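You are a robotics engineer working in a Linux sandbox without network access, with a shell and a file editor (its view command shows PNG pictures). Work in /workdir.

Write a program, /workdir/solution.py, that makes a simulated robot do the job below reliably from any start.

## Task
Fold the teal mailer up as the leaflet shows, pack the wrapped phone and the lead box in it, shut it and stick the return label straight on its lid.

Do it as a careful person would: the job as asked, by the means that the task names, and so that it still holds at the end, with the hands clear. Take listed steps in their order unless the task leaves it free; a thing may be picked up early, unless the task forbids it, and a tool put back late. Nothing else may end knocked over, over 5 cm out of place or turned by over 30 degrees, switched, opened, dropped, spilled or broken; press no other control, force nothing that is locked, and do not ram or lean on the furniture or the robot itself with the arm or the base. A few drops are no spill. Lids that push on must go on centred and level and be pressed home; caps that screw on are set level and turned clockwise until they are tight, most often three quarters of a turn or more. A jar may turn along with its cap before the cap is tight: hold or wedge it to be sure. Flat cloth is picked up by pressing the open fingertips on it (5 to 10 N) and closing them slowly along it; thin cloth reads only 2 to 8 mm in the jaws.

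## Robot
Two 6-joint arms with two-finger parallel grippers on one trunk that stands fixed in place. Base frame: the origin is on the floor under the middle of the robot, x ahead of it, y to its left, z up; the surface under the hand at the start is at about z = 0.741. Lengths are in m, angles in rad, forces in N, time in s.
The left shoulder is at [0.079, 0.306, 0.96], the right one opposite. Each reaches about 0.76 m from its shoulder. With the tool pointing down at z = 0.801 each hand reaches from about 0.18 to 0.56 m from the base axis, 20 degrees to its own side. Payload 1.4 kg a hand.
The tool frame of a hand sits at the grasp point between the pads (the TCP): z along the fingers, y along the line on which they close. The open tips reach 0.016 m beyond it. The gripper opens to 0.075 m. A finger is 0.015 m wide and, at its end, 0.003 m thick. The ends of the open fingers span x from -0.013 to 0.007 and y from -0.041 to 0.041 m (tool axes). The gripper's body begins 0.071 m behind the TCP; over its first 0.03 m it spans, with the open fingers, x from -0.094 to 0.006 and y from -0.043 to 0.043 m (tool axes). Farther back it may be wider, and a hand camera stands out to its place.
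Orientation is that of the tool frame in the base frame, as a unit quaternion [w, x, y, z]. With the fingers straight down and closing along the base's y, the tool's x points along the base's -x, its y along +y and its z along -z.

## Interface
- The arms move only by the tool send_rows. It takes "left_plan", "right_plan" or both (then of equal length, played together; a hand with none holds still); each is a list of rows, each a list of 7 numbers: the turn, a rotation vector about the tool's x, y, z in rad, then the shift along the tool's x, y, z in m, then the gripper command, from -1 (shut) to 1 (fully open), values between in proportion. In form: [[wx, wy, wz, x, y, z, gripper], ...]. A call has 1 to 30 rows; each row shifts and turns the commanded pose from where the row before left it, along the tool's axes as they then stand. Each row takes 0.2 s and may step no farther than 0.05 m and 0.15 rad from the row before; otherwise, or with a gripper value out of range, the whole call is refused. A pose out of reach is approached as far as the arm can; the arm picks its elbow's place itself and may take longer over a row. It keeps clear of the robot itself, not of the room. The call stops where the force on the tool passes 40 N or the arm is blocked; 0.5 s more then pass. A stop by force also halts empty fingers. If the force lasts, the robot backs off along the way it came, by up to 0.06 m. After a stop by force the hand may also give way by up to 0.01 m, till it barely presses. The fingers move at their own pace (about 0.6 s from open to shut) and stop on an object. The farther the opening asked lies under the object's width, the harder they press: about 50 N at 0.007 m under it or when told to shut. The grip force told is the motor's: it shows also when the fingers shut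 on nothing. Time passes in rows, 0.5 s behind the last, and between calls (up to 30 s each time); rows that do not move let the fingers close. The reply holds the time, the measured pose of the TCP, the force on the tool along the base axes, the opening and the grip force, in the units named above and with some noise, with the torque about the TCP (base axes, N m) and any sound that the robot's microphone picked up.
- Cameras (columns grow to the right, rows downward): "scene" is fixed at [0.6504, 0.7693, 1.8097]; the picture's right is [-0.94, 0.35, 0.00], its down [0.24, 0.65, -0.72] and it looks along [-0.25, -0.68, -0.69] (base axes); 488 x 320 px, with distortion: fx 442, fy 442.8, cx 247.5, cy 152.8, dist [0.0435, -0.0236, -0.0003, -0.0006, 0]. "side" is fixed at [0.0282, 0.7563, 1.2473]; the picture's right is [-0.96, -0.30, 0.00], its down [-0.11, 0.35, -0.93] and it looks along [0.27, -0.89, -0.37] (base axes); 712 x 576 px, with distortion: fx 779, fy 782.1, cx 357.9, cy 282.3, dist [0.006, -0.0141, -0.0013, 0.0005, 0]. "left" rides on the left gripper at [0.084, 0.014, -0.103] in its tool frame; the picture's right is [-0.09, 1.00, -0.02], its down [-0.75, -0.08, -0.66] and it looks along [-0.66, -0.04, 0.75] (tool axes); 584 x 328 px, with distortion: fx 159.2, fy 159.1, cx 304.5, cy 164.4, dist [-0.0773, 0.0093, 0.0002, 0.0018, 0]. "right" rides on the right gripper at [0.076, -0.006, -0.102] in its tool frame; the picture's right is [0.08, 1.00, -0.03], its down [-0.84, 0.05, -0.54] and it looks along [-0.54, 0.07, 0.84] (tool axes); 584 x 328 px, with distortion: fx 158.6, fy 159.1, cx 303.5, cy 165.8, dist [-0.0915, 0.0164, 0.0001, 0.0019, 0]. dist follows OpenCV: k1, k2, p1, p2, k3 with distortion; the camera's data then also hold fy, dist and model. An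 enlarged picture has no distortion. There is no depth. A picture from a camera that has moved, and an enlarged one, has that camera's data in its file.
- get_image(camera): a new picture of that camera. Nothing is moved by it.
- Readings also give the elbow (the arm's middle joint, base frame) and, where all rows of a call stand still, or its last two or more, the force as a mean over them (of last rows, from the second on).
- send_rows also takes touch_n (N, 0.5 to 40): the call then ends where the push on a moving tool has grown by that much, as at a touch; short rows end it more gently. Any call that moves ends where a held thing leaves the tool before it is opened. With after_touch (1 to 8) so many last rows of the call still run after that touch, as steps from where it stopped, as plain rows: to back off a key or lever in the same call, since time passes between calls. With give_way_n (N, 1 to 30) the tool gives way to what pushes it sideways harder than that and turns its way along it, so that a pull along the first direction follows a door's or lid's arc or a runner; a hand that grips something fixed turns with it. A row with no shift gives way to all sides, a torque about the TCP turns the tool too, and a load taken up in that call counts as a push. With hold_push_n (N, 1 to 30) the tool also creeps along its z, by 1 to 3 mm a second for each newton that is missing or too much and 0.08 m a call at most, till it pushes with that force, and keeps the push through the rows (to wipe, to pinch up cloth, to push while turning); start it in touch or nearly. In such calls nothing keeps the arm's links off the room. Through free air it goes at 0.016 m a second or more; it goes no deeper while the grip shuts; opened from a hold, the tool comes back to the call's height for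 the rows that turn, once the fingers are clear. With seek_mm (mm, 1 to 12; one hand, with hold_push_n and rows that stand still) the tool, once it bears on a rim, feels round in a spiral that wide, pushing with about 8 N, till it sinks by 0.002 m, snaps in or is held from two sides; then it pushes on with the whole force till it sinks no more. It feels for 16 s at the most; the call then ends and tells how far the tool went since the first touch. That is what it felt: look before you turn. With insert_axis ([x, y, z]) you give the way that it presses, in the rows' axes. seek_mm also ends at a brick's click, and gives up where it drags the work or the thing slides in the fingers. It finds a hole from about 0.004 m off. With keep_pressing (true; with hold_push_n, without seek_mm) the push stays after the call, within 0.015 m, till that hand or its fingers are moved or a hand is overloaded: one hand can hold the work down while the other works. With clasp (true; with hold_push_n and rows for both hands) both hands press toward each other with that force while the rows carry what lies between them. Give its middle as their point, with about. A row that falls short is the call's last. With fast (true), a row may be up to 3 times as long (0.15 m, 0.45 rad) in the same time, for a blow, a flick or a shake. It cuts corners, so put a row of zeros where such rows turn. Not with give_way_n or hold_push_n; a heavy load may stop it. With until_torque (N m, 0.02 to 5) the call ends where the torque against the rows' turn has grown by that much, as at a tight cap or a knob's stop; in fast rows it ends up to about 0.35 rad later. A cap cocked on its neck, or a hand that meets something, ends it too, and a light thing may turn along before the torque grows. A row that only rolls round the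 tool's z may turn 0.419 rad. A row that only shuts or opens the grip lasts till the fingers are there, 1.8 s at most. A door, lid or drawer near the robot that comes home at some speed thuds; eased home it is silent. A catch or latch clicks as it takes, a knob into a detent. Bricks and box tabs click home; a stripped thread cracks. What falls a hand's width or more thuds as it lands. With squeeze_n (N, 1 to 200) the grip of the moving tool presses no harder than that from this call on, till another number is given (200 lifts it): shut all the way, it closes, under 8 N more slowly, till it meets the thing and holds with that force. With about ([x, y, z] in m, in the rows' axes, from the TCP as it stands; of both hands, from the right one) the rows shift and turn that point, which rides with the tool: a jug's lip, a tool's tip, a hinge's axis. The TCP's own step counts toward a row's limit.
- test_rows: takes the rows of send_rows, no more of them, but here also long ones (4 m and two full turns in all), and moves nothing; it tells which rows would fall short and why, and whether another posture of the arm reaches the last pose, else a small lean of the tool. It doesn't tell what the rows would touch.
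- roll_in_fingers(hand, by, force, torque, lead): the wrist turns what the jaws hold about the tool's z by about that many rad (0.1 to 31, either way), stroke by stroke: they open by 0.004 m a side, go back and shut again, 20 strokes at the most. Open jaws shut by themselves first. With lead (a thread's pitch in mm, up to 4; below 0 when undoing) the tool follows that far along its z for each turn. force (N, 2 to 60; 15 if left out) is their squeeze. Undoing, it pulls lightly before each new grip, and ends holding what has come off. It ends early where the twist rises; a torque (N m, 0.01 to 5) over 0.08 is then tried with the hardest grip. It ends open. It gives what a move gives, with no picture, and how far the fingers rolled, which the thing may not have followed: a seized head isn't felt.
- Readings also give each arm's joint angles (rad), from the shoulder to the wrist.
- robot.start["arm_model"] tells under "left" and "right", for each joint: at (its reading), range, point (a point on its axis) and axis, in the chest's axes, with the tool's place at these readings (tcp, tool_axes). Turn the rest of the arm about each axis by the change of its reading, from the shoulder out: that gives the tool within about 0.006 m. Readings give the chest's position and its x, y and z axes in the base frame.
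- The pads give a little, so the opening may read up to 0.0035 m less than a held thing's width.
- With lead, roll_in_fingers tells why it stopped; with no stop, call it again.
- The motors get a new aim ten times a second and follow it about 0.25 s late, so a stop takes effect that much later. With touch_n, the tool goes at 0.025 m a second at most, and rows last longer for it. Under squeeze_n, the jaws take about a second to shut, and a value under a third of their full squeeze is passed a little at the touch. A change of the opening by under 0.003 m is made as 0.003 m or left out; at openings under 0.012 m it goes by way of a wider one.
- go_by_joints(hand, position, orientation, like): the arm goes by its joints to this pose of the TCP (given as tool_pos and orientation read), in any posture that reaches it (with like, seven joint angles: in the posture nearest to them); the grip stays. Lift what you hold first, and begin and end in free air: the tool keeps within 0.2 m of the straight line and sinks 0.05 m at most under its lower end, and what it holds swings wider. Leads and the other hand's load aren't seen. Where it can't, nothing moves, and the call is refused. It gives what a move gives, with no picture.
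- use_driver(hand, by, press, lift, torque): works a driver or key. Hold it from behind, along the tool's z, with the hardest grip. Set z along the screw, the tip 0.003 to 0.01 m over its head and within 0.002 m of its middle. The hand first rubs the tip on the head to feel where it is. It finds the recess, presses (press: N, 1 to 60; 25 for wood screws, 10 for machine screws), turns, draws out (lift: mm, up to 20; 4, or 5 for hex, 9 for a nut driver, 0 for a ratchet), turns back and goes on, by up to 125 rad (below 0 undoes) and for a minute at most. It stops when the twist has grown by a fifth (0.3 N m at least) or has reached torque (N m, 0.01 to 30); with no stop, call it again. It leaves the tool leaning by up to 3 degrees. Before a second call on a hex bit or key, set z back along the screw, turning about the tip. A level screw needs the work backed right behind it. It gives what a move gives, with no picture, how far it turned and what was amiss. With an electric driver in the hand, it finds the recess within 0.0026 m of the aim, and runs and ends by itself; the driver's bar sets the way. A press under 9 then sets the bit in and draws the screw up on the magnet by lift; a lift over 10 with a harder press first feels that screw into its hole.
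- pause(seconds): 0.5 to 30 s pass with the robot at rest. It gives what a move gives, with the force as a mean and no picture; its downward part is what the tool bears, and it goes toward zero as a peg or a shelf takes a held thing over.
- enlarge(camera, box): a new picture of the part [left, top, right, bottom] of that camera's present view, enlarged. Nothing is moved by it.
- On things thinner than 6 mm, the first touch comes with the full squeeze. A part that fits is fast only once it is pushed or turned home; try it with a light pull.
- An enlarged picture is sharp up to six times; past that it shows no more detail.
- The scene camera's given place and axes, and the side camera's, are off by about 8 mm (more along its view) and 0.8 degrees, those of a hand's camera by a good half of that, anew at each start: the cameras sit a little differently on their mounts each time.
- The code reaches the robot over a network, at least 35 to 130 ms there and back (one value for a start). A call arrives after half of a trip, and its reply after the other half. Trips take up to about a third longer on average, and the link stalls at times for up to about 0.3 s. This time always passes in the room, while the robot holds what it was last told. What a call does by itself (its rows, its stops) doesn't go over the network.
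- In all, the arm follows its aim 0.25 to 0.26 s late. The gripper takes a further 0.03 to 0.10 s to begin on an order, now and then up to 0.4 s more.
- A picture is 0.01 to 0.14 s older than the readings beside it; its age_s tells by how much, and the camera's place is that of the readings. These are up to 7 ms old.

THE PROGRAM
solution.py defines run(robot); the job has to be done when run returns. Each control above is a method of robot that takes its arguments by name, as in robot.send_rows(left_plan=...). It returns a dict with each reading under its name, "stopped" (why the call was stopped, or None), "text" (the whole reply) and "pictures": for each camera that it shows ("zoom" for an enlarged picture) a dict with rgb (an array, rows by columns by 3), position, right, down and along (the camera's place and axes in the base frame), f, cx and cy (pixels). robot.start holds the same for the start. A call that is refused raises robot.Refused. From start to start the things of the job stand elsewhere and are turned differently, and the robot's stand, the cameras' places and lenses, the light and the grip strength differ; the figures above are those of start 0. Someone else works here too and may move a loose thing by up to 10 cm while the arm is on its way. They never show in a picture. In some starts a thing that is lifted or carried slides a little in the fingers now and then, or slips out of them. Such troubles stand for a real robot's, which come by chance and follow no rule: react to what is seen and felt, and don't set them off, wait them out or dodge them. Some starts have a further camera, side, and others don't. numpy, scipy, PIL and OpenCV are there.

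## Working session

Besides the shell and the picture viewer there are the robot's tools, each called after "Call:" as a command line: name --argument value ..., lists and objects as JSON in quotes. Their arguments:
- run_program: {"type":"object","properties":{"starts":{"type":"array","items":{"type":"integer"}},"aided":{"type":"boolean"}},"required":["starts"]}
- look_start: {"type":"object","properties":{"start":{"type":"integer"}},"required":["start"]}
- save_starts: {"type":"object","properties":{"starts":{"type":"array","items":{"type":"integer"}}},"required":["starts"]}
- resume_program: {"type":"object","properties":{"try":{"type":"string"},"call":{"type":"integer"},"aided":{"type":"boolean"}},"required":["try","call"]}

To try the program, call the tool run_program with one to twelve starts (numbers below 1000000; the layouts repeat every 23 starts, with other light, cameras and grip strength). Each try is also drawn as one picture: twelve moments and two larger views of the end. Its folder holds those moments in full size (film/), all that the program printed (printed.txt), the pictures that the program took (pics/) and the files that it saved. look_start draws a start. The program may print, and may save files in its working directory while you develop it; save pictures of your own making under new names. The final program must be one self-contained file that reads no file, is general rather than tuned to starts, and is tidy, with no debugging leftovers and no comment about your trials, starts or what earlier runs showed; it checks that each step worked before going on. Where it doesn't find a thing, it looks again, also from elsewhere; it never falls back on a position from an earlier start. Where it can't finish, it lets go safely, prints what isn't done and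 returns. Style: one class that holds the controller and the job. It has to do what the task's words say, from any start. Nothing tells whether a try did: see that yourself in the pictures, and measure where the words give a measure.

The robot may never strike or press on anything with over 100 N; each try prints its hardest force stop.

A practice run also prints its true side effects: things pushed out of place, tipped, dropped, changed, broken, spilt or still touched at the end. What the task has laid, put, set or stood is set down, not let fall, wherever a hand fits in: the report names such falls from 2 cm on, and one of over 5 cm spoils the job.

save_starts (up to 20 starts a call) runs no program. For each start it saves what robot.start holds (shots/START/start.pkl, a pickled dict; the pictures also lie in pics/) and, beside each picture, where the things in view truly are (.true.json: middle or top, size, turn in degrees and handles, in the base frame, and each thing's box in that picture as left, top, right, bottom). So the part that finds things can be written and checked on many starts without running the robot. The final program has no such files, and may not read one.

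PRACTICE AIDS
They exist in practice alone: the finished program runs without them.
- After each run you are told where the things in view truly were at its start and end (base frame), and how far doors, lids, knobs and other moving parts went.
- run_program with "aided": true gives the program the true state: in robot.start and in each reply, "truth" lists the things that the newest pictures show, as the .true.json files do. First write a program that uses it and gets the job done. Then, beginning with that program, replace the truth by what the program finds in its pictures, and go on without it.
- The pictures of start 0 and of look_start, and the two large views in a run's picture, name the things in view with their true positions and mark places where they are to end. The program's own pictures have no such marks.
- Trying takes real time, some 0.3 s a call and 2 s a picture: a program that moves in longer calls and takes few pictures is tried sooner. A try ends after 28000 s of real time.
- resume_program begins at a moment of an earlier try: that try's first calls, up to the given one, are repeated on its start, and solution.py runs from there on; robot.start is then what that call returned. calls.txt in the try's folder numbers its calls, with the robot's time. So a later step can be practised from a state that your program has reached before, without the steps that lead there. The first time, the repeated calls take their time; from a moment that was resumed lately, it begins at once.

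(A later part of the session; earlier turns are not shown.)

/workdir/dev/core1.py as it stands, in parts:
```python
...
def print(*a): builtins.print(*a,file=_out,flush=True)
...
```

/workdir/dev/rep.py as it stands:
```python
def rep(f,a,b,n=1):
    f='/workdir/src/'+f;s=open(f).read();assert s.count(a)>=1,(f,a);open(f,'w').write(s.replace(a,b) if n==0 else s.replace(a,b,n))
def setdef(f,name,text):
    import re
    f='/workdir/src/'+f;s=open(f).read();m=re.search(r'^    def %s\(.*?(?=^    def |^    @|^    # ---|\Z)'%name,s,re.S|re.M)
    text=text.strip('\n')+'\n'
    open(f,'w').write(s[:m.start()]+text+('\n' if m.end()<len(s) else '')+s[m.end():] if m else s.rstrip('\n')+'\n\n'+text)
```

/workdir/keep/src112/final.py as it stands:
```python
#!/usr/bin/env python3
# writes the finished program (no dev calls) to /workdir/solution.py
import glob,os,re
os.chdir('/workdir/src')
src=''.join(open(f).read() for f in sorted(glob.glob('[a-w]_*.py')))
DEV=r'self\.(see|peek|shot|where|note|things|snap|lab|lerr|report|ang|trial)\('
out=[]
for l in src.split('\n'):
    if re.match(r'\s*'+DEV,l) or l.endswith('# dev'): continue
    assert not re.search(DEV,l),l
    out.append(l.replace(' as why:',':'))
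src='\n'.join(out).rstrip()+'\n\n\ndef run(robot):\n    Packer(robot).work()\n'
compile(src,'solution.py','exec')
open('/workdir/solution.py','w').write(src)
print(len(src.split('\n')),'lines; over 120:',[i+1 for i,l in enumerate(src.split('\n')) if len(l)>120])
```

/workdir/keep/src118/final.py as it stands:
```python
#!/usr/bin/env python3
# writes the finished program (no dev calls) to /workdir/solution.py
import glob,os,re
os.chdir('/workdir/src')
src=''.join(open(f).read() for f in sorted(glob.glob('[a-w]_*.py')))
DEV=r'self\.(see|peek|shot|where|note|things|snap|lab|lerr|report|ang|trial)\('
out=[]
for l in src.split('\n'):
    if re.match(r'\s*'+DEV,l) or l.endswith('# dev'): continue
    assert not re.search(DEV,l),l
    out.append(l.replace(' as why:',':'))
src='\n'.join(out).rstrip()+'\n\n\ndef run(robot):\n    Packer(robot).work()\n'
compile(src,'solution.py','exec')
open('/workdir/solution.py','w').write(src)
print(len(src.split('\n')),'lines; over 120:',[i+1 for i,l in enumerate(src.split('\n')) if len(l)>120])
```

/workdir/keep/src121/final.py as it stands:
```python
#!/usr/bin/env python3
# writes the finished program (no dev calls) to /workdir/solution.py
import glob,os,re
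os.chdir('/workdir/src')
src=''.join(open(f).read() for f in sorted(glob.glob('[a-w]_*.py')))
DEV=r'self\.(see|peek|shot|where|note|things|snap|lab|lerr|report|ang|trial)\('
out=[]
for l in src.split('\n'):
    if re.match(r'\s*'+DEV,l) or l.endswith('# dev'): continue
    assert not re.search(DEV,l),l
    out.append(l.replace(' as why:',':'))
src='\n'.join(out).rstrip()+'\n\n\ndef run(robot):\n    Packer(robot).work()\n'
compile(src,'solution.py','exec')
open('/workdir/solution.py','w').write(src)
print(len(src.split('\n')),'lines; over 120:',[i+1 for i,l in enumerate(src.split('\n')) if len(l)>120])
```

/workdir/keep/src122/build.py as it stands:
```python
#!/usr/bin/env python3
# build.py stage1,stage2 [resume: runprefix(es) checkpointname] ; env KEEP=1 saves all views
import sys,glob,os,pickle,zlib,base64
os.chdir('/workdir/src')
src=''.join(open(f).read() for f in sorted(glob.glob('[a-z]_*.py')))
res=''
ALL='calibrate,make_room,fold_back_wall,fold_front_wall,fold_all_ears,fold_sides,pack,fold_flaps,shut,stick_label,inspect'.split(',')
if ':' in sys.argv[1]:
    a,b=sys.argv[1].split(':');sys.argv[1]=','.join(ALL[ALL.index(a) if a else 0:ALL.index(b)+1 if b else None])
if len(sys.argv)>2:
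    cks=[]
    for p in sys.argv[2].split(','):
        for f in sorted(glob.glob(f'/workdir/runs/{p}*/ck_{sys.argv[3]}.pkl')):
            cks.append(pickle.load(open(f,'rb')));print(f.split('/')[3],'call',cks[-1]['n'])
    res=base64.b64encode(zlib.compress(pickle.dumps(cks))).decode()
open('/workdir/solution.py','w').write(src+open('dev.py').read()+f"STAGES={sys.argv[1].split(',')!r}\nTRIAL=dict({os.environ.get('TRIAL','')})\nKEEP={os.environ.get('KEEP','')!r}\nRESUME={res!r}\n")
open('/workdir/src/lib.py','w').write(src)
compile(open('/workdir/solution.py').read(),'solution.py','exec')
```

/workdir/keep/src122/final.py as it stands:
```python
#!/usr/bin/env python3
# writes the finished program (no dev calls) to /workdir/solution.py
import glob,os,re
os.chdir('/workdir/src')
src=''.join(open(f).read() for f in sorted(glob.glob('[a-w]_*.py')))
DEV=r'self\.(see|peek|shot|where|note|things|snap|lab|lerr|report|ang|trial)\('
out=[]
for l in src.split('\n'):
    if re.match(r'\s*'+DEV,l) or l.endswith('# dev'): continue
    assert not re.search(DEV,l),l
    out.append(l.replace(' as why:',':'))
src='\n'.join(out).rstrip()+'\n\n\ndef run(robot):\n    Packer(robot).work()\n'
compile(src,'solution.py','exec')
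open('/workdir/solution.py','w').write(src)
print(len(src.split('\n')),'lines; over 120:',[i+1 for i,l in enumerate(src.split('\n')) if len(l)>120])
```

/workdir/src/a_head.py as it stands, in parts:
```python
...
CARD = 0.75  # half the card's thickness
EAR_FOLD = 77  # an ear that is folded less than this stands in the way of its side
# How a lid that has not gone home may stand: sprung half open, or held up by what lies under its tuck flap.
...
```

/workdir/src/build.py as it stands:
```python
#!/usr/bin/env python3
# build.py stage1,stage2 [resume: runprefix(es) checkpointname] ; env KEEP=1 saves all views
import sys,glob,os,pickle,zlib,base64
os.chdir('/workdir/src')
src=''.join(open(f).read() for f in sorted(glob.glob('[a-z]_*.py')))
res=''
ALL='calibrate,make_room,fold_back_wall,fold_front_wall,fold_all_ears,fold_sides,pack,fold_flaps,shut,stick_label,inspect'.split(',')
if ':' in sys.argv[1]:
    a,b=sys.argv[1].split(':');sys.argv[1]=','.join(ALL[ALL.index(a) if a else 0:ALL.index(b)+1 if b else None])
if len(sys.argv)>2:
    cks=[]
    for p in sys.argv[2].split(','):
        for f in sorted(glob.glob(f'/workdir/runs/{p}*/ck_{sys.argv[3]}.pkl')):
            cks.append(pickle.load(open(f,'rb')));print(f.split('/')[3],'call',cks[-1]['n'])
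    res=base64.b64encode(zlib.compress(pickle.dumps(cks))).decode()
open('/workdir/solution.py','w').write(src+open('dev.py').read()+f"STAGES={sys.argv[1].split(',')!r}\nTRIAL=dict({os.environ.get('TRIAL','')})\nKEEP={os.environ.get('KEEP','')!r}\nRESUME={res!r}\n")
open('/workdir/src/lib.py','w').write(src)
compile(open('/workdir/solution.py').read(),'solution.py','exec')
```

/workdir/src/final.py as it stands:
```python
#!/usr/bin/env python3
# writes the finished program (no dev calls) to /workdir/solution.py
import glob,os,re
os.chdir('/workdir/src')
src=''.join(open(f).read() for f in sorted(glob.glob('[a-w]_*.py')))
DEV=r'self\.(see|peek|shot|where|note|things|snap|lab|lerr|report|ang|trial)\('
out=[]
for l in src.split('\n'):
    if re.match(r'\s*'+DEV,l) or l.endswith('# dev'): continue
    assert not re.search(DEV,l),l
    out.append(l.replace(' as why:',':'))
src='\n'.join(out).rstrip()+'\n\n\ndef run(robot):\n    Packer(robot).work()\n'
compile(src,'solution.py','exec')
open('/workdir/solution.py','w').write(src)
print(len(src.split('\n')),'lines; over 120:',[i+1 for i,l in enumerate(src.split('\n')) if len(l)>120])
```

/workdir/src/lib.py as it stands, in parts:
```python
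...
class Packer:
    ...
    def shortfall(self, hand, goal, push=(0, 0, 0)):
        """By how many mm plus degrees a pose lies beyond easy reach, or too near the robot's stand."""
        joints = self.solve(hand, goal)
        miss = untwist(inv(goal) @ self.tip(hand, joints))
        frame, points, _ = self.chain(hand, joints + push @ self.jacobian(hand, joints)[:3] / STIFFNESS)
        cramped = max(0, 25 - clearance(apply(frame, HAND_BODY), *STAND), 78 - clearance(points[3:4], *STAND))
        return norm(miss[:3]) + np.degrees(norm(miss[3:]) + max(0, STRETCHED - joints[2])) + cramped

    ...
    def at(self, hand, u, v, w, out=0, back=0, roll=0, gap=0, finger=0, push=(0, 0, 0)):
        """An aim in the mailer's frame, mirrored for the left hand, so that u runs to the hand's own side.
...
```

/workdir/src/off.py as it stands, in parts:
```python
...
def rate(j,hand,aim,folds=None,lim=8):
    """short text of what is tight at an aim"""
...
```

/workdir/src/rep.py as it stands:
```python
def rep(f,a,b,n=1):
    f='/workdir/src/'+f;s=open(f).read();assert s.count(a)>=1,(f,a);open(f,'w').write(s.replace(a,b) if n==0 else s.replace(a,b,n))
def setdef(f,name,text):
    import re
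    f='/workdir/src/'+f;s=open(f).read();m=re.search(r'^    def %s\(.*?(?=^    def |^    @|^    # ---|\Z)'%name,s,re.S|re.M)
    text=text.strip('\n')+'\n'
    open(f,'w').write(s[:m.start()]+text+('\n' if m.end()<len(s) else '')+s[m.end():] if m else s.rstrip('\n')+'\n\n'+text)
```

```bash
cd /workdir/src; cat f_label.py; sed -n 300,321p a_head.py
```

```text
    # ------------------------------------------------------------ the label

    def fit_label(self, views, top, reach=12):
        """The pose near a guess at which the label's outline is palest inside, and the share of it that is."""
        rim = lattice((-30, -45, 0), (30, 45, 0), 3)
        outward = np.trunc(rim / (30, 45, 1))
        rim, outward = (part[abs(outward).sum(1) == 1] for part in (rim, outward))
        for reach in (reach, reach / 4, reach / 16):
            steps = np.linspace(-reach, reach, 11)
            tops = np.array([top @ pose((u, v, 0), rz(turn)) for u, v, turn in product(steps, repeat=3)])
            lines = np.array([rim + side * max(0.8, reach / 5) * outward for side in (-1, 1)])
            points = np.einsum("tij,snj->stni", tops[:, :3, :3], lines) + tops[:, None, :3, 3]
            shades = [self.sample(view.rgb[..., 0], self.project(view, points)) for view in views]
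            contrast = np.nan_to_num([(inside - outside) / (inside + 10) for inside, outside in shades])
            best = contrast.clip(-0.1, 0.5).mean((0, 2)).argmax()
            top = tops[best]
        return top, (contrast[:, best].max(0) > 0.15).mean()

    def find_label(self):
        """The label's pose on its feeder, with v running from the free end into the feeder."""
        doubted = []
        for _ in range(4):
            self.survey("right", [LABEL], doubted[1:])
            top = pose(self.places[LABEL][:3, 3], rz(wrap(heading(self.places[LABEL]), 180) - 90))
            above = [pose(top[:3, 3] + (-40, 0, 90), rz(-90) @ rx(back) @ DOWN) for back in (10, 0, 20, 30)]
            self.fly("right", Aim(min(above, key=lambda spot: round(self.shortfall("right", spot))), OPEN), 160)
            top, share = self.fit_label([self.view("right", footprint(top, (100, 130, 0)))], top)
            self.lerr(top, 'found %.2f' % share)
            if share > 0.6:
                return top
            doubted.append(self.places[LABEL])
        raise Unfinished("the return label's outline could not be made out")

    @staticmethod
    def on_label(top, grip, pitch, v=-33, w=0, gap=0):
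        """An aim with the fingers above and below a label's near end; the grip is the hand's swing and roll."""
        return Aim(top @ pose((0, v, w), rx(90 - pitch) @ ry(grip[0]) @ rz(grip[1]) @ DOWN), gap)

    def pitches(self, top, grip, least):
        """The pitches, from the least up, at which the right hand reaches a label's near end."""
        return (pitch for pitch in range(least, 50, 5) if all(
            self.shortfall("right", self.on_label(top, grip, pitch, v, w).pose) < 1 for v, w in ((-58, 0), (-33, 50))))

    def laying(self, top, grip, pitch, slope, lift=0):
        """An aim at which the pinched label slopes down to where its far end is to lie, or to a lift over that."""
        return self.on_label(top, grip, pitch, 45 - 78 * cos(slope), 78 * sin(slope) + lift)

    def plan_pinch(self, top):
        """The flattest grip and pitch with which the right hand gets to the label, and on to the lid.

        A hand that swings far to the left is in the left arm's way, so that is the last choice.
        """
        goal, options = self.box @ LABEL_SEAT, []
        for grip in product((0, -15, 15, -30, 30, 45), (90, -90)):
            (swing, roll), last = grip, next(self.pitches(goal, grip, 20), None)
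            awkward = abs(swing) / 8 - roll / 30 + 40 * (swing < -15)
            options += [(max(15, first) + last / 2 + awkward, grip, first, last)
                        for first in self.pitches(top, grip, 10) if last]
        for _, grip, first, last in sorted(options):
            way = self.flight(self.arms["right"].goal, self.on_label(top, grip, first, -60), 150)
            way += self.flight(self.on_label(top, grip, first).pose, self.on_label(goal, grip, last, -60), 155)
            if self.passable("right", way):
                return grip, first
        raise Unfinished("the return label is out of reach")

    def take_label(self):
        """Pinch the label's free end and lift it off its feeder; the grip that holds it."""
        hand, top = "right", self.find_label()
        grip, pitch = self.plan_pinch(top)
        self.note('grip', grip, pitch)
        self.fly(hand, self.on_label(top, grip, pitch, -60, 0, 26), 150)
        self.settle(hand)
        self.move(hand, self.on_label(top, grip, pitch, gap=26), speed=30)
        self.settle(hand)
        self.grip(hand, 13)
        self.squeeze(hand, LABEL.squeeze)
        self.arms[hand].source = self.arms[hand].goal
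        self.move(hand, self.on_label(top, grip, pitch, w=10), self.on_label(top, grip, pitch, -35, 60), speed=25)
        return grip

    def aim_label(self, grip):
        """Hang the label over the lid and see how it sits in the fingers; the pitch and seat to aim for, or None."""
        source, lookouts = self.arms["right"].goal, ((-35, 40, 150, 5), (-20, 20, 185, 10))
        for _ in range(3):
            goal = self.box @ LABEL_SEAT
            pitch = next(self.pitches(goal, grip, 20), 50)
            self.fly("right", self.laying(goal, grip, pitch, pitch + 8, 14), 155)
            self.settle("right")
            self.fly("left", self.at("left", *lookouts[0], 0, 90, OPEN), 150)
            if not self.has_moved("left"):
                break
            self.ready("left")
            self.fly("right", Aim(source), 155)
            self.look(hands=["left"])
            self.put_in_place()
        hanging = goal @ pose((0, 45, 14), rx(-pitch - 8)) @ pose((0, -45, 1))
        for lookout in lookouts:
            self.move("left", self.at("left", *lookout, 0, 90, OPEN))
            seen, share = self.fit_label([self.view("left", footprint(hanging, (100, 130, 0)))], hanging, 15)
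            self.lab('hanging %d %.2f %s %.1f gap %.1f' % (pitch, share, (inv(hanging) @ seen)[:2, 3], heading(inv(hanging) @ seen), self.opening("right")));self.snap('left', footprint(hanging, (100, 130, 0)))
            if self.trial('blind'): continue  # dev
            if share > 0.45:
                return pitch, goal @ inv(seen) @ hanging
        return None

    def lay_label(self, grip, pitch, seat):
        """Lay the label on the lid from its far end, hold it while the fingers slide off, and press it all over."""
        def pad(v, w, force=0, gap=0, lean=(25, 0, 90)):
            return self.at("left", -LABEL_SEAT[0, 3], v, w, *lean, gap, push=(0, 0, -force))

        self.move("right", self.laying(seat, grip, pitch, pitch + 8, 14),
                  *[self.laying(seat, grip, pitch, slope) for slope in (pitch + 8, 18, 10, 3)], speed=15)
        self.move("left", pad(35, 75))
        self.move("left", pad(35, 57), pad(35, 57, 3), pad(35, 66), pad(9, 66), pad(9, 57), pad(9, 57, 4), speed=30)
        self.lab('pressed')
        self.move("right", self.on_label(seat, grip, pitch, w=8))
        self.release("right", 13)
        self.move("right", self.on_label(seat, grip, pitch, -70, 11, 13), speed=15)
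        self.ready("right")
        self.let_go("left")
        for gap, way in ((14, -1), (44, 1)):
            self.move("left", *[pad(v, w, force, gap, (0, 20, 0)) for v in way * np.arange(-40, 41, 10)
                                for w, force in ((68, 0), (57, 0), (57, 4), (57, 4), (68, 0))], speed=40)

    def stick_label(self):
        for _ in range(3):
            self.ready("left")
            grip = self.take_label()
            aim = self.aim_label(grip)
            if aim:
                return self.lay_label(grip, *aim)
        raise Unfinished("the return label could not be taken from its feeder")

    def inspect(self):
        """See that the lid is still shut and the label straight on it, and take the hands away."""
        self.fly("left", self.at("left", -20, 10, 130, 5, 22, 0, OPEN), 110)
        self.look(hands=["left"])
        goal = self.box @ LABEL_SEAT
        seen, share = self.fit_label([self.view("left", footprint(goal, (100, 130, 0)))], goal)
        self.snap('left', footprint(goal, (200, 130, 0)))
        self.ready(*HANDS)
        self.look("lid", or_else=AJAR)
        self.lab('end %.2f %s %.1f' % (share, (inv(goal) @ seen)[:2, 3], heading(inv(goal) @ seen)))
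        if self.folds["lid"] < 85:
            raise Unfinished("the lid has sprung open")
        if share < 0.5 or distance(seen, goal) > 12:
            raise Unfinished("the return label does not lie straight on the lid")
    """An arm cannot follow a path."""


class Disturbed(Unfinished):
    """A hand met something, or the mailer was moved while a hand was on its way to it."""


class Packer:
    """The controller of both arms, their sight, and the job."""

    def __init__(self, robot):
        self.robot = robot
        self.reply = robot.start
        self.clicks = 0
        self.arms = {}
        for hand in HANDS:
            self.set_up_arm(hand)
        self.box = pose((360, -40, 741), rz(-90))  # the mailer's pose; at first the middle of the search for it
        self.bench = self.far_bench = None  # where it is folded, and where once its back wall is up
        self.folds = dict.fromkeys(NAMES, 0.0)
        self.places = {}
```

```bash
cd /workdir/src; python3 - <<'E'
from rep import *
rep('a_head.py','''EAR_FOLD = 77 ''','''TABS = 2  # on each side; each clicks as it goes home
EAR_FOLD = 77 ''')
E
./build.py :fold_back_wall; cd ..; dev/T <<'E'
j=dry('126_start249','make_room',X=428,Y=80,bw=90,lW=19,lbe=-12)
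h='left'
for bw in (92,85,75):
  j.folds['back wall']=bw
  for p in ((70,68,49,67,-3),(72,90,60,68,0),(100,95,61,66,3),(130,101,61,63,6),(165,108,62,60,10),(172,84,71,50,10),(180,60,80,40,10)):
    print(bw,p,rate(j,h,j.at(h,*p)))
for Y in (60,108):
  j.box[1,3]=Y;print([round(j.shortfall(h,j.at(h,*p).pose),1) for p in ((72,90,60,68,0),(165,108,62,60,10),(165,108,42,60,10),(70,105,30,62,5))])
E
```

```text
92 (70, 68, 49, 67, -3) 
92 (72, 90, 60, 68, 0) 
92 (100, 95, 61, 66, 3) 
92 (130, 101, 61, 63, 6) 
92 (165, 108, 62, 60, 10) 
92 (172, 84, 71, 50, 10) 
92 (180, 60, 80, 40, 10) 
85 (70, 68, 49, 67, -3) f/bw2 f/l2 f/lbe0 f/lW3
85 (72, 90, 60, 68, 0) 
85 (100, 95, 61, 66, 3) 
85 (130, 101, 61, 63, 6) 
85 (165, 108, 62, 60, 10) 
85 (172, 84, 71, 50, 10) 
85 (180, 60, 80, 40, 10) 
75 (70, 68, 49, 67, -3) f/bw-5 f/l-1 f/lbe-1 f/lW-4 b/lW4
75 (72, 90, 60, 68, 0) 
75 (100, 95, 61, 66, 3) 
75 (130, 101, 61, 63, 6) 
75 (165, 108, 62, 60, 10) 
75 (172, 84, 71, 50, 10) 
75 (180, 60, 80, 40, 10) 
[np.float64(0.0), np.float64(0.0), np.float64(0.0), np.float64(0.0)]
[np.float64(0.0), np.float64(0.0), np.float64(0.0), np.float64(0.0)]
```

```bash
cd /workdir/src; ./final.py; cp ../solution.py ../keep/final134.py; rm -rf ../keep/src134; cp -r . ../keep/src134; python3 -m pyflakes ../solution.py 2>&1 | head
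```

```text
2004 lines; over 120: []
python3.13: No module named pyflakes
```

Call:
run_program --starts '[300,301,302,303,304,305,306,307,308,309,310,311]'

```text
start 300: the program ran to its end; ended at 1262 s after 718 calls; force stops 0; side effects: none; picture: runs/134_start300/film.png
truly, at the start (base frame, m): teal mailer middle [0.42, -0.058, 0.734], turned -49.0 degrees; wrapped phone middle [0.592, 0.211, 0.743], turned -107.0 degrees; teal mailer inside top [0.423, -0.055, 0.735], turned -49.0 degrees; lead box middle [0.364, 0.282, 0.744], turned 158.0 degrees; return label middle [0.577, -0.269, 0.808], turned -122.0 degrees; teal mailer front wall middle [0.356, -0.113, 0.734], turned to -0.0 degrees (shut 90.0, open 0.0); teal mailer left front ear middle [0.283, -0.027, 0.734], turned to 0.0 degrees (shut 90.0, open 0.0); teal mailer left inner wall middle [0.301, 0.08, 0.734], turned to -0.0 degrees (shut 90.0, open 0.0); teal mailer left back ear middle [0.409, 0.082, 0.734], turned to 0.0 degrees (shut 90.0, open 0.0); teal mailer left wall top middle [0.321, 0.057, 0.734], turned to -0.0 degrees (shut 90.0, open 0.0); teal mailer left outer wall middle [0.342, 0.033, 0.734], turned to 0.0 degrees (shut 90.0, open 0.0); teal mailer left lid wing middle [0.481, 0.133, 0.734], turned to 0.0 degrees (shut 90.0, open 0.0); teal mailer right front ear middle [0.431, -0.198, 0.734], turned to -0.0 degrees (shut 90.0, open 0.0); teal mailer right outer wall middle [0.499, -0.148, 0.734], turned to -0.0 degrees (shut 90.0, open 0.0); teal mailer back wall middle [0.485, -0.002, 0.734], turned to -0.0 degrees (shut 90.0, open 0.0); teal mailer right wall top middle [0.519, -0.172, 0.734], turned to -0.0 degrees (shut 90.0, open 0.0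)
truly, at the end (base frame, m): teal mailer middle [0.426, 0.107, 0.734], turned -90.0 degrees; wrapped phone middle [0.43, 0.107, 0.743], turned -91.0 degrees; teal mailer inside top [0.43, 0.107, 0.735], turned -90.0 degrees; lead box middle [0.425, 0.104, 0.763], turned 88.0 degrees; return label middle [0.431, 0.089, 0.791], turned -89.0 degrees; teal mailer right wall top middle [0.426, 0.018, 0.792], turned to 89.0 degrees (shut 90.0, open 0.0); teal mailer left wall top middle [0.426, 0.195, 0.792], turned to 89.5 degrees (shut 90.0, open 0.0); teal mailer right front ear middle [0.394, 0.018, 0.762], turned to 89.5 degrees (shut 90.0, open 0.0); teal mailer left front ear middle [0.394, 0.195, 0.762], turned to 89.5 degrees (shut 90.0, open 0.0); teal mailer right outer wall middle [0.426, 0.016, 0.763], turned to 89.6 degrees (shut 90.0, open 0.0); teal mailer left outer wall middle [0.426, 0.198, 0.763], turned to 89.6 degrees (shut 90.0, open 0.0); teal mailer right lid wing middle [0.425, 0.023, 0.768], turned to 88.3 degrees (shut 90.0, open 0.0); teal mailer left lid wing middle [0.425, 0.189, 0.768], turned to 89.9 degrees (shut 90.0, open 0.0); teal mailer right inner wall middle [0.426, 0.02, 0.764], turned to 91.0 degrees (shut 90.0, open 0.0); teal mailer left inner wall middle [0.426, 0.193, 0.764], turned to 90.5 degrees (shut 90.0, open 0.0); teal mailer right back ear middle [0.457, 0.018, 0.761], turned to 89.5 degrees (shut 90.0, open 0.0)
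truly, parts that move: teal mailer front wall turns from 90 (shut) to 0 (open) degrees: -0 at the start, -0 to 145.5 on the way, 89.4 at the end; teal mailer left front ear turns from 90 (shut) to 0 (open) degrees: 0 at the start, -17.1 to 149.6 on the way, 89.5 at the end; teal mailer left inner wall turns from 90 (shut) to 0 (open) degrees: -0 at the start, -0 to 108.2 on the way, 90.5 at the end; teal mailer left back ear turns from 90 (shut) to 0 (open) degrees: 0 at the start, -20.2 to 156.8 on the way, 89.5 at the end; teal mailer left wall top turns from 90 (shut) to 0 (open) degrees: -0 at the start, -0 to 103.3 on the way, 89.5 at the end; teal mailer left outer wall turns from 90 (shut) to 0 (open) degrees: 0 at the start, 0 to 90.4 on the way, 89.6 at the end; teal mailer left lid wing turns from 90 (shut) to 0 (open) degrees: 0 at the start, -27.2 to 157.9 on the way, 89.9 at the end; teal mailer right front ear turns from 90 (shut) to 0 (open) degrees: -0 at the start, -17.1 to 151.9 on the way, 89.5 at the end
The mailer is folded, packed, shut and labelled.

start 301: the program ran to its end; ended at 1521 s after 859 calls; force stops 0; side effects: none; picture: runs/134_start301/film.png
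truly, at the start (base frame, m): teal mailer middle [0.339, -0.069, 0.731], turned -99.0 degrees; wrapped phone middle [0.61, 0.136, 0.739], turned 76.0 degrees; teal mailer inside top [0.343, -0.069, 0.732], turned -99.0 degrees; lead box middle [0.505, 0.141, 0.74], turned -33.0 degrees; return label middle [0.472, -0.371, 0.805], turned -109.0 degrees; teal mailer right outer wall middle [0.32, -0.187, 0.731], turned to -0.0 degrees (shut 90.0, open 0.0); teal mailer right front ear middle [0.238, -0.167, 0.731], turned to -0.0 degrees (shut 90.0, open 0.0); teal mailer right wall top middle [0.315, -0.218, 0.731], turned to 0.0 degrees (shut 90.0, open 0.0); teal mailer front wall middle [0.255, -0.055, 0.731], turned to 0.0 degrees (shut 90.0, open 0.0); teal mailer right inner wall middle [0.31, -0.249, 0.731], turned to 0.0 degrees (shut 90.0, open 0.0); teal mailer right back ear middle [0.403, -0.194, 0.731], turned to 0.0 degrees (shut 90.0, open 0.0); teal mailer back wall middle [0.423, -0.082, 0.731], turned to -0.0 degrees (shut 90.0, open 0.0); teal mailer right lid wing middle [0.491, -0.199, 0.731], turned to 0.0 degrees (shut 90.0, open 0.0); teal mailer left outer wall middle [0.358, 0.05, 0.731], turned to -0.0 degrees (shut 90.0, open 0.0); teal mailer left front ear middle [0.274, 0.056, 0.731], turned to -0.0 degrees (shut 90.0, open 0.0); teal mailer lid middle [0.505, -0.096, 0.731], turned to -0.0 degrees (shut 90.0, open 0.0)
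truly, at the end (base frame, m): teal mailer middle [0.485, 0.051, 0.731], turned -97.0 degrees; wrapped phone middle [0.497, 0.042, 0.74], turned 85.0 degrees; teal mailer inside top [0.489, 0.05, 0.732], turned -97.0 degrees; lead box middle [0.496, 0.046, 0.759], turned -97.0 degrees; return label middle [0.48, 0.035, 0.788], turned -97.0 degrees; teal mailer left wall top middle [0.495, 0.139, 0.789], turned to 89.4 degrees (shut 90.0, open 0.0); teal mailer right wall top middle [0.474, -0.038, 0.789], turned to 89.2 degrees (shut 90.0, open 0.0); teal mailer left front ear middle [0.464, 0.142, 0.759], turned to 89.5 degrees (shut 90.0, open 0.0); teal mailer right front ear middle [0.443, -0.034, 0.759], turned to 89.5 degrees (shut 90.0, open 0.0); teal mailer left outer wall middle [0.495, 0.141, 0.76], turned to 89.5 degrees (shut 90.0, open 0.0); teal mailer left lid wing middle [0.494, 0.133, 0.765], turned to 88.8 degrees (shut 90.0, open 0.0); teal mailer right outer wall middle [0.474, -0.04, 0.76], turned to 89.5 degrees (shut 90.0, open 0.0); teal mailer left inner wall middle [0.495, 0.136, 0.761], turned to 90.0 degrees (shut 90.0, open 0.0); teal mailer right inner wall middle [0.474, -0.035, 0.761], turned to 90.3 degrees (shut 90.0, open 0.0); teal mailer right lid wing middle [0.476, -0.017, 0.771], turned to 132.6 degrees (shut 90.0, open 0.0); teal mailer left back ear middle [0.526, 0.135, 0.758], turned to 89.5 degrees (shut 90.0, open 0.0)
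truly, parts that move: teal mailer right outer wall turns from 90 (shut) to 0 (open) degrees: -0 at the start, -0 to 90.4 on the way, 89.5 at the end; teal mailer right front ear turns from 90 (shut) to 0 (open) degrees: -0 at the start, -19.3 to 154.8 on the way, 89.5 at the end; teal mailer right wall top turns from 90 (shut) to 0 (open) degrees: 0 at the start, 0 to 101.4 on the way, 89.2 at the end; teal mailer front wall turns from 90 (shut) to 0 (open) degrees: 0 at the start, 0 to 146.3 on the way, 89.4 at the end; teal mailer right inner wall turns from 90 (shut) to 0 (open) degrees: 0 at the start, 0 to 106.4 on the way, 90.3 at the end; teal mailer right back ear turns from 90 (shut) to 0 (open) degrees: 0 at the start, -8.1 to 146.5 on the way, 89.5 at the end; teal mailer back wall turns from 90 (shut) to 0 (open) degrees: -0 at the start, -0.1 to 150.8 on the way, 90.7 at the end; teal mailer right lid wing turns from 90 (shut) to 0 (open) degrees: 0 at the start, -3.6 to 167.4 on the way, 132.6 at the end
The mailer is folded, packed, shut and labelled.

start 302: the program ran to its end; ended at 1162 s after 700 calls; force stops 0; side effects: none; picture: runs/134_start302/film.png
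truly, at the start (base frame, m): teal mailer middle [0.32, -0.077, 0.74], turned -74.0 degrees; wrapped phone middle [0.576, 0.203, 0.747], turned 28.0 degrees; teal mailer inside top [0.324, -0.076, 0.741], turned -74.0 degrees; lead box middle [0.429, 0.212, 0.749], turned -87.0 degrees; return label middle [0.403, -0.345, 0.814], turned -67.0 degrees; teal mailer right outer wall middle [0.353, -0.192, 0.74], turned to -0.0 degrees (shut 90.0, open 0.0); teal mailer right wall top middle [0.362, -0.223, 0.74], turned to 0.0 degrees (shut 90.0, open 0.0); teal mailer left wall top middle [0.279, 0.068, 0.74], turned to 0.0 degrees (shut 90.0, open 0.0); teal mailer left outer wall middle [0.287, 0.038, 0.74], turned to -0.0 degrees (shut 90.0, open 0.0); teal mailer left inner wall middle [0.27, 0.098, 0.74], turned to 0.0 degrees (shut 90.0, open 0.0); teal mailer left back ear middle [0.369, 0.055, 0.74], turned to 0.0 degrees (shut 90.0, open 0.0); teal mailer right inner wall middle [0.37, -0.252, 0.74], turned to 0.0 degrees (shut 90.0, open 0.0); teal mailer right front ear middle [0.271, -0.209, 0.74], turned to -0.0 degrees (shut 90.0, open 0.0); teal mailer right back ear middle [0.432, -0.163, 0.74], turned to 0.0 degrees (shut 90.0, open 0.0); label feeder middle [0.438, -0.331, 0.776], turned -67.0 degrees; teal mailer left front ear middle [0.209, 0.009, 0.74], turned to -0.0 degrees (shut 90.0, open 0.0)
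truly, at the end (base frame, m): teal mailer middle [0.428, 0.096, 0.74], turned -92.0 degrees; wrapped phone middle [0.433, 0.1, 0.749], turned 86.0 degrees; teal mailer inside top [0.432, 0.096, 0.741], turned -92.0 degrees; lead box middle [0.431, 0.102, 0.768], turned -93.0 degrees; return label middle [0.429, 0.075, 0.797], turned -92.0 degrees; teal mailer left wall top middle [0.431, 0.185, 0.798], turned to 88.6 degrees (shut 90.0, open 0.0); teal mailer right wall top middle [0.425, 0.008, 0.798], turned to 89.1 degrees (shut 90.0, open 0.0); teal mailer left front ear middle [0.4, 0.186, 0.767], turned to 89.5 degrees (shut 90.0, open 0.0); teal mailer right front ear middle [0.394, 0.009, 0.767], turned to 89.5 degrees (shut 90.0, open 0.0); teal mailer left outer wall middle [0.431, 0.187, 0.769], turned to 89.6 degrees (shut 90.0, open 0.0); teal mailer right outer wall middle [0.425, 0.005, 0.769], turned to 89.6 degrees (shut 90.0, open 0.0); teal mailer left lid wing middle [0.431, 0.18, 0.774], turned to 88.3 degrees (shut 90.0, open 0.0); teal mailer right lid wing middle [0.425, 0.013, 0.774], turned to 88.3 degrees (shut 90.0, open 0.0); teal mailer left inner wall middle [0.431, 0.183, 0.769], turned to 91.4 degrees (shut 90.0, open 0.0); teal mailer right inner wall middle [0.425, 0.01, 0.769], turned to 90.8 degrees (shut 90.0, open 0.0); teal mailer right back ear middle [0.456, 0.007, 0.767], turned to 89.5 degrees (shut 90.0, open 0.0)
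truly, parts that move: teal mailer right outer wall turns from 90 (shut) to 0 (open) degrees: -0 at the start, -0 to 90.5 on the way, 89.6 at the end; teal mailer right wall top turns from 90 (shut) to 0 (open) degrees: 0 at the start, 0 to 103.5 on the way, 89.1 at the end; teal mailer left wall top turns from 90 (shut) to 0 (open) degrees: 0 at the start, 0 to 103.3 on the way, 88.6 at the end; teal mailer left outer wall turns from 90 (shut) to 0 (open) degrees: -0 at the start, -0 to 90.4 on the way, 89.6 at the end; teal mailer left inner wall turns from 90 (shut) to 0 (open) degrees: 0 at the start, 0 to 103.2 on the way, 91.4 at the end; teal mailer left back ear turns from 90 (shut) to 0 (open) degrees: 0 at the start, -19.4 to 154 on the way, 89.5 at the end; teal mailer right inner wall turns from 90 (shut) to 0 (open) degrees: 0 at the start, 0 to 106.8 on the way, 90.8 at the end; teal mailer right front ear turns from 90 (shut) to 0 (open) degrees: -0 at the start, -18.5 to 152.9 on the way, 89.5 at the end
The mailer is folded, packed, shut and labelled.

start 303: the program ran to its end; ended at 1272 s after 726 calls; force stops 0; side effects: none; picture: runs/134_start303/film.png
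truly, at the start (base frame, m): teal mailer middle [0.435, -0.017, 0.735], turned -128.0 degrees; wrapped phone middle [0.63, 0.184, 0.742], turned 178.0 degrees; teal mailer inside top [0.438, -0.019, 0.736], turned -128.0 degrees; lead box middle [0.507, 0.25, 0.743], turned -175.0 degrees; return label middle [0.609, -0.317, 0.809], turned -79.0 degrees; teal mailer right inner wall middle [0.323, -0.16, 0.735], turned to 0.0 degrees (shut 90.0, open 0.0); teal mailer right wall top middle [0.342, -0.136, 0.735], turned to 0.0 degrees (shut 90.0, open 0.0); teal mailer right outer wall middle [0.361, -0.111, 0.735], turned to -0.0 degrees (shut 90.0, open 0.0); teal mailer right front ear middle [0.3, -0.055, 0.735], turned to -0.0 degrees (shut 90.0, open 0.0); teal mailer right back ear middle [0.431, -0.157, 0.735], turned to 0.0 degrees (shut 90.0, open 0.0); teal mailer front wall middle [0.368, 0.035, 0.735], turned to 0.0 degrees (shut 90.0, open 0.0); teal mailer right lid wing middle [0.505, -0.204, 0.735], turned to 0.0 degrees (shut 90.0, open 0.0); teal mailer back wall middle [0.502, -0.069, 0.735], turned to -0.0 degrees (shut 90.0, open 0.0); teal mailer lid middle [0.568, -0.121, 0.735], turned to -0.0 degrees (shut 90.0, open 0.0); green wide plug middle [0.369, -0.427, 0.738], turned 150.0 degrees; teal mailer left front ear middle [0.439, 0.124, 0.735], turned to -0.0 degrees (shut 90.0, open 0.0)
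truly, at the end (base frame, m): teal mailer middle [0.434, 0.102, 0.735], turned -91.0 degrees; wrapped phone middle [0.442, 0.107, 0.744], turned -92.0 degrees; teal mailer inside top [0.438, 0.102, 0.736], turned -91.0 degrees; lead box middle [0.439, 0.103, 0.762], turned -92.0 degrees; return label middle [0.438, 0.083, 0.792], turned -91.0 degrees; teal mailer left wall top middle [0.435, 0.191, 0.793], turned to 89.1 degrees (shut 90.0, open 0.0); teal mailer right wall top middle [0.433, 0.013, 0.793], turned to 89.0 degrees (shut 90.0, open 0.0); teal mailer left front ear middle [0.403, 0.191, 0.762], turned to 89.5 degrees (shut 90.0, open 0.0); teal mailer right front ear middle [0.402, 0.014, 0.762], turned to 89.5 degrees (shut 90.0, open 0.0); teal mailer left outer wall middle [0.435, 0.193, 0.764], turned to 89.6 degrees (shut 90.0, open 0.0); teal mailer right outer wall middle [0.433, 0.011, 0.764], turned to 89.6 degrees (shut 90.0, open 0.0); teal mailer left lid wing middle [0.435, 0.184, 0.769], turned to 90.9 degrees (shut 90.0, open 0.0); teal mailer right lid wing middle [0.433, 0.019, 0.769], turned to 88.2 degrees (shut 90.0, open 0.0); teal mailer left inner wall middle [0.435, 0.188, 0.764], turned to 90.8 degrees (shut 90.0, open 0.0); teal mailer right inner wall middle [0.433, 0.016, 0.764], turned to 91.0 degrees (shut 90.0, open 0.0); teal mailer left back ear middle [0.466, 0.19, 0.762], turned to 89.5 degrees (shut 90.0, open 0.0)
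truly, parts that move: teal mailer right inner wall turns from 90 (shut) to 0 (open) degrees: 0 at the start, 0 to 108 on the way, 91 at the end; teal mailer right wall top turns from 90 (shut) to 0 (open) degrees: 0 at the start, 0 to 103.1 on the way, 89 at the end; teal mailer right outer wall turns from 90 (shut) to 0 (open) degrees: -0 at the start, -0 to 90.6 on the way, 89.6 at the end; teal mailer right front ear turns from 90 (shut) to 0 (open) degrees: -0 at the start, -18.3 to 151.4 on the way, 89.5 at the end; teal mailer right back ear turns from 90 (shut) to 0 (open) degrees: 0 at the start, -9.5 to 152.9 on the way, 89.5 at the end; teal mailer front wall turns from 90 (shut) to 0 (open) degrees: 0 at the start, 0 to 145.9 on the way, 89.4 at the end; teal mailer right lid wing turns from 90 (shut) to 0 (open) degrees: 0 at the start, -3.1 to 157.1 on the way, 88.2 at the end; teal mailer back wall turns from 90 (shut) to 0 (open) degrees: -0 at the start, -0 to 150.4 on the way, 90.7 at the end
The mailer is folded, packed, shut and labelled.

start 304: the program ran to its end; ended at 904 s after 592 calls; force stops 0; side effects: none; picture: runs/134_start304/film.png
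truly, at the start (base frame, m): teal mailer middle [0.491, 0.044, 0.747], turned -100.0 degrees; wrapped phone middle [0.649, 0.201, 0.756], turned -59.0 degrees; teal mailer inside top [0.495, 0.043, 0.748], turned -100.0 degrees; lead box middle [0.503, 0.232, 0.758], turned 179.0 degrees; return label middle [0.56, -0.257, 0.821], turned -119.0 degrees; teal mailer right front ear middle [0.39, -0.053, 0.748], turned to -0.0 degrees (shut 90.0, open 0.0); teal mailer front wall middle [0.408, 0.058, 0.747], turned to 0.0 degrees (shut 90.0, open 0.0); teal mailer right wall top middle [0.465, -0.105, 0.747], turned to -0.0 degrees (shut 90.0, open 0.0); teal mailer right inner wall middle [0.46, -0.135, 0.747], turned to -0.0 degrees (shut 90.0, open 0.0); teal mailer right outer wall middle [0.471, -0.074, 0.747], turned to -0.0 degrees (shut 90.0, open 0.0); teal mailer right back ear middle [0.554, -0.082, 0.747], turned to 0.0 degrees (shut 90.0, open 0.0); teal mailer left front ear middle [0.428, 0.17, 0.747], turned to -0.0 degrees (shut 90.0, open 0.0); teal mailer back wall middle [0.575, 0.029, 0.747], turned to -0.0 degrees (shut 90.0, open 0.0); teal mailer left outer wall middle [0.512, 0.162, 0.747], turned to -0.0 degrees (shut 90.0, open 0.0); green wide plug middle [0.3, -0.436, 0.751], turned -175.0 degrees; teal mailer left inner wall middle [0.522, 0.223, 0.747], turned to -0.0 degrees (shut 90.0, open 0.0)
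truly, at the end (base frame, m): teal mailer middle [0.445, 0.091, 0.747], turned -97.0 degrees; wrapped phone middle [0.554, 0.478, 0.755], turned -86.0 degrees; teal mailer inside top [0.449, 0.09, 0.748], turned -97.0 degrees; lead box middle [0.421, 0.417, 0.756], turned 89.0 degrees; return label middle [0.56, -0.257, 0.821], turned -119.0 degrees; teal mailer right wall top middle [0.434, 0.003, 0.806], turned to 89.1 degrees (shut 90.0, open 0.0); teal mailer left wall top middle [0.456, 0.179, 0.806], turned to 89.8 degrees (shut 90.0, open 0.0); teal mailer right front ear middle [0.403, 0.007, 0.775], turned to 89.5 degrees (shut 90.0, open 0.0); teal mailer right lid wing middle [0.491, -0.02, 0.862], turned to -0.9 degrees (shut 90.0, open 0.0); teal mailer left front ear middle [0.424, 0.183, 0.775], turned to 89.5 degrees (shut 90.0, open 0.0); teal mailer left lid wing middle [0.516, 0.187, 0.862], turned to -1.1 degrees (shut 90.0, open 0.0); teal mailer right outer wall middle [0.434, 0.0, 0.777], turned to 89.6 degrees (shut 90.0, open 0.0); teal mailer left outer wall middle [0.456, 0.181, 0.777], turned to 89.6 degrees (shut 90.0, open 0.0); teal mailer right inner wall middle [0.434, 0.005, 0.777], turned to 91.3 degrees (shut 90.0, open 0.0); teal mailer left inner wall middle [0.455, 0.177, 0.777], turned to 90.5 degrees (shut 90.0, open 0.0); teal mailer right back ear middle [0.466, -0.001, 0.775], turned to 89.5 degrees (shut 90.0, open 0.0)
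truly, parts that move: teal mailer right front ear turns from 90 (shut) to 0 (open) degrees: -0 at the start, -17.2 to 151.3 on the way, 89.5 at the end; teal mailer front wall turns from 90 (shut) to 0 (open) degrees: 0 at the start, 0 to 145.5 on the way, 89 at the end; teal mailer right wall top turns from 90 (shut) to 0 (open) degrees: -0 at the start, -0 to 100.9 on the way, 89.1 at the end; teal mailer right inner wall turns from 90 (shut) to 0 (open) degrees: -0 at the start, -0 to 107.2 on the way, 91.3 at the end; teal mailer right outer wall turns from 90 (shut) to 0 (open) degrees: -0 at the start, -0 to 90.4 on the way, 89.6 at the end; teal mailer right back ear turns from 90 (shut) to 0 (open) degrees: 0 at the start, -7.3 to 153.1 on the way, 89.5 at the end; teal mailer left front ear turns from 90 (shut) to 0 (open) degrees: -0 at the start, -17.2 to 152.5 on the way, 89.5 at the end; teal mailer back wall turns from 90 (shut) to 0 (open) degrees: -0 at the start, -0 to 147.3 on the way, 88.9 at the end
Stopped: the wrapped phone could not be found. Not done: pack the phone and the lead box, fold the lid's wings and tuck flap, shut the lid, stick on the return label, check the parcel.

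start 305: the program ran to its end; ended at 1224 s after 739 calls; force stops 0; side effects: none; picture: runs/134_start305/film.png
truly, at the start (base frame, m): teal mailer middle [0.282, -0.002, 0.741], turned -67.0 degrees; wrapped phone middle [0.457, 0.21, 0.749], turned -155.0 degrees; teal mailer inside top [0.285, -0.001, 0.742], turned -67.0 degrees; lead box middle [0.293, 0.234, 0.75], turned -77.0 degrees; return label middle [0.497, -0.329, 0.815], turned -93.0 degrees; teal mailer right outer wall middle [0.328, -0.113, 0.741], turned to -0.0 degrees (shut 90.0, open 0.0); teal mailer right wall top middle [0.34, -0.142, 0.741], turned to -0.0 degrees (shut 90.0, open 0.0); teal mailer right inner wall middle [0.352, -0.17, 0.741], turned to -0.0 degrees (shut 90.0, open 0.0); teal mailer left back ear middle [0.315, 0.134, 0.741], turned to 0.0 degrees (shut 90.0, open 0.0); teal mailer right front ear middle [0.249, -0.139, 0.741], turned to -0.0 degrees (shut 90.0, open 0.0); teal mailer left lid wing middle [0.398, 0.16, 0.741], turned to -0.0 degrees (shut 90.0, open 0.0); teal mailer right back ear middle [0.402, -0.074, 0.741], turned to -0.0 degrees (shut 90.0, open 0.0); teal mailer left inner wall middle [0.211, 0.166, 0.741], turned to 0.0 degrees (shut 90.0, open 0.0); teal mailer left wall top middle [0.223, 0.137, 0.741], turned to 0.0 degrees (shut 90.0, open 0.0); teal mailer front wall middle [0.204, -0.035, 0.741], turned to 0.0 degrees (shut 90.0, open 0.0); teal mailer left outer wall middle [0.235, 0.108, 0.741], turned to 0.0 degrees (shut 90.0, open 0.0)
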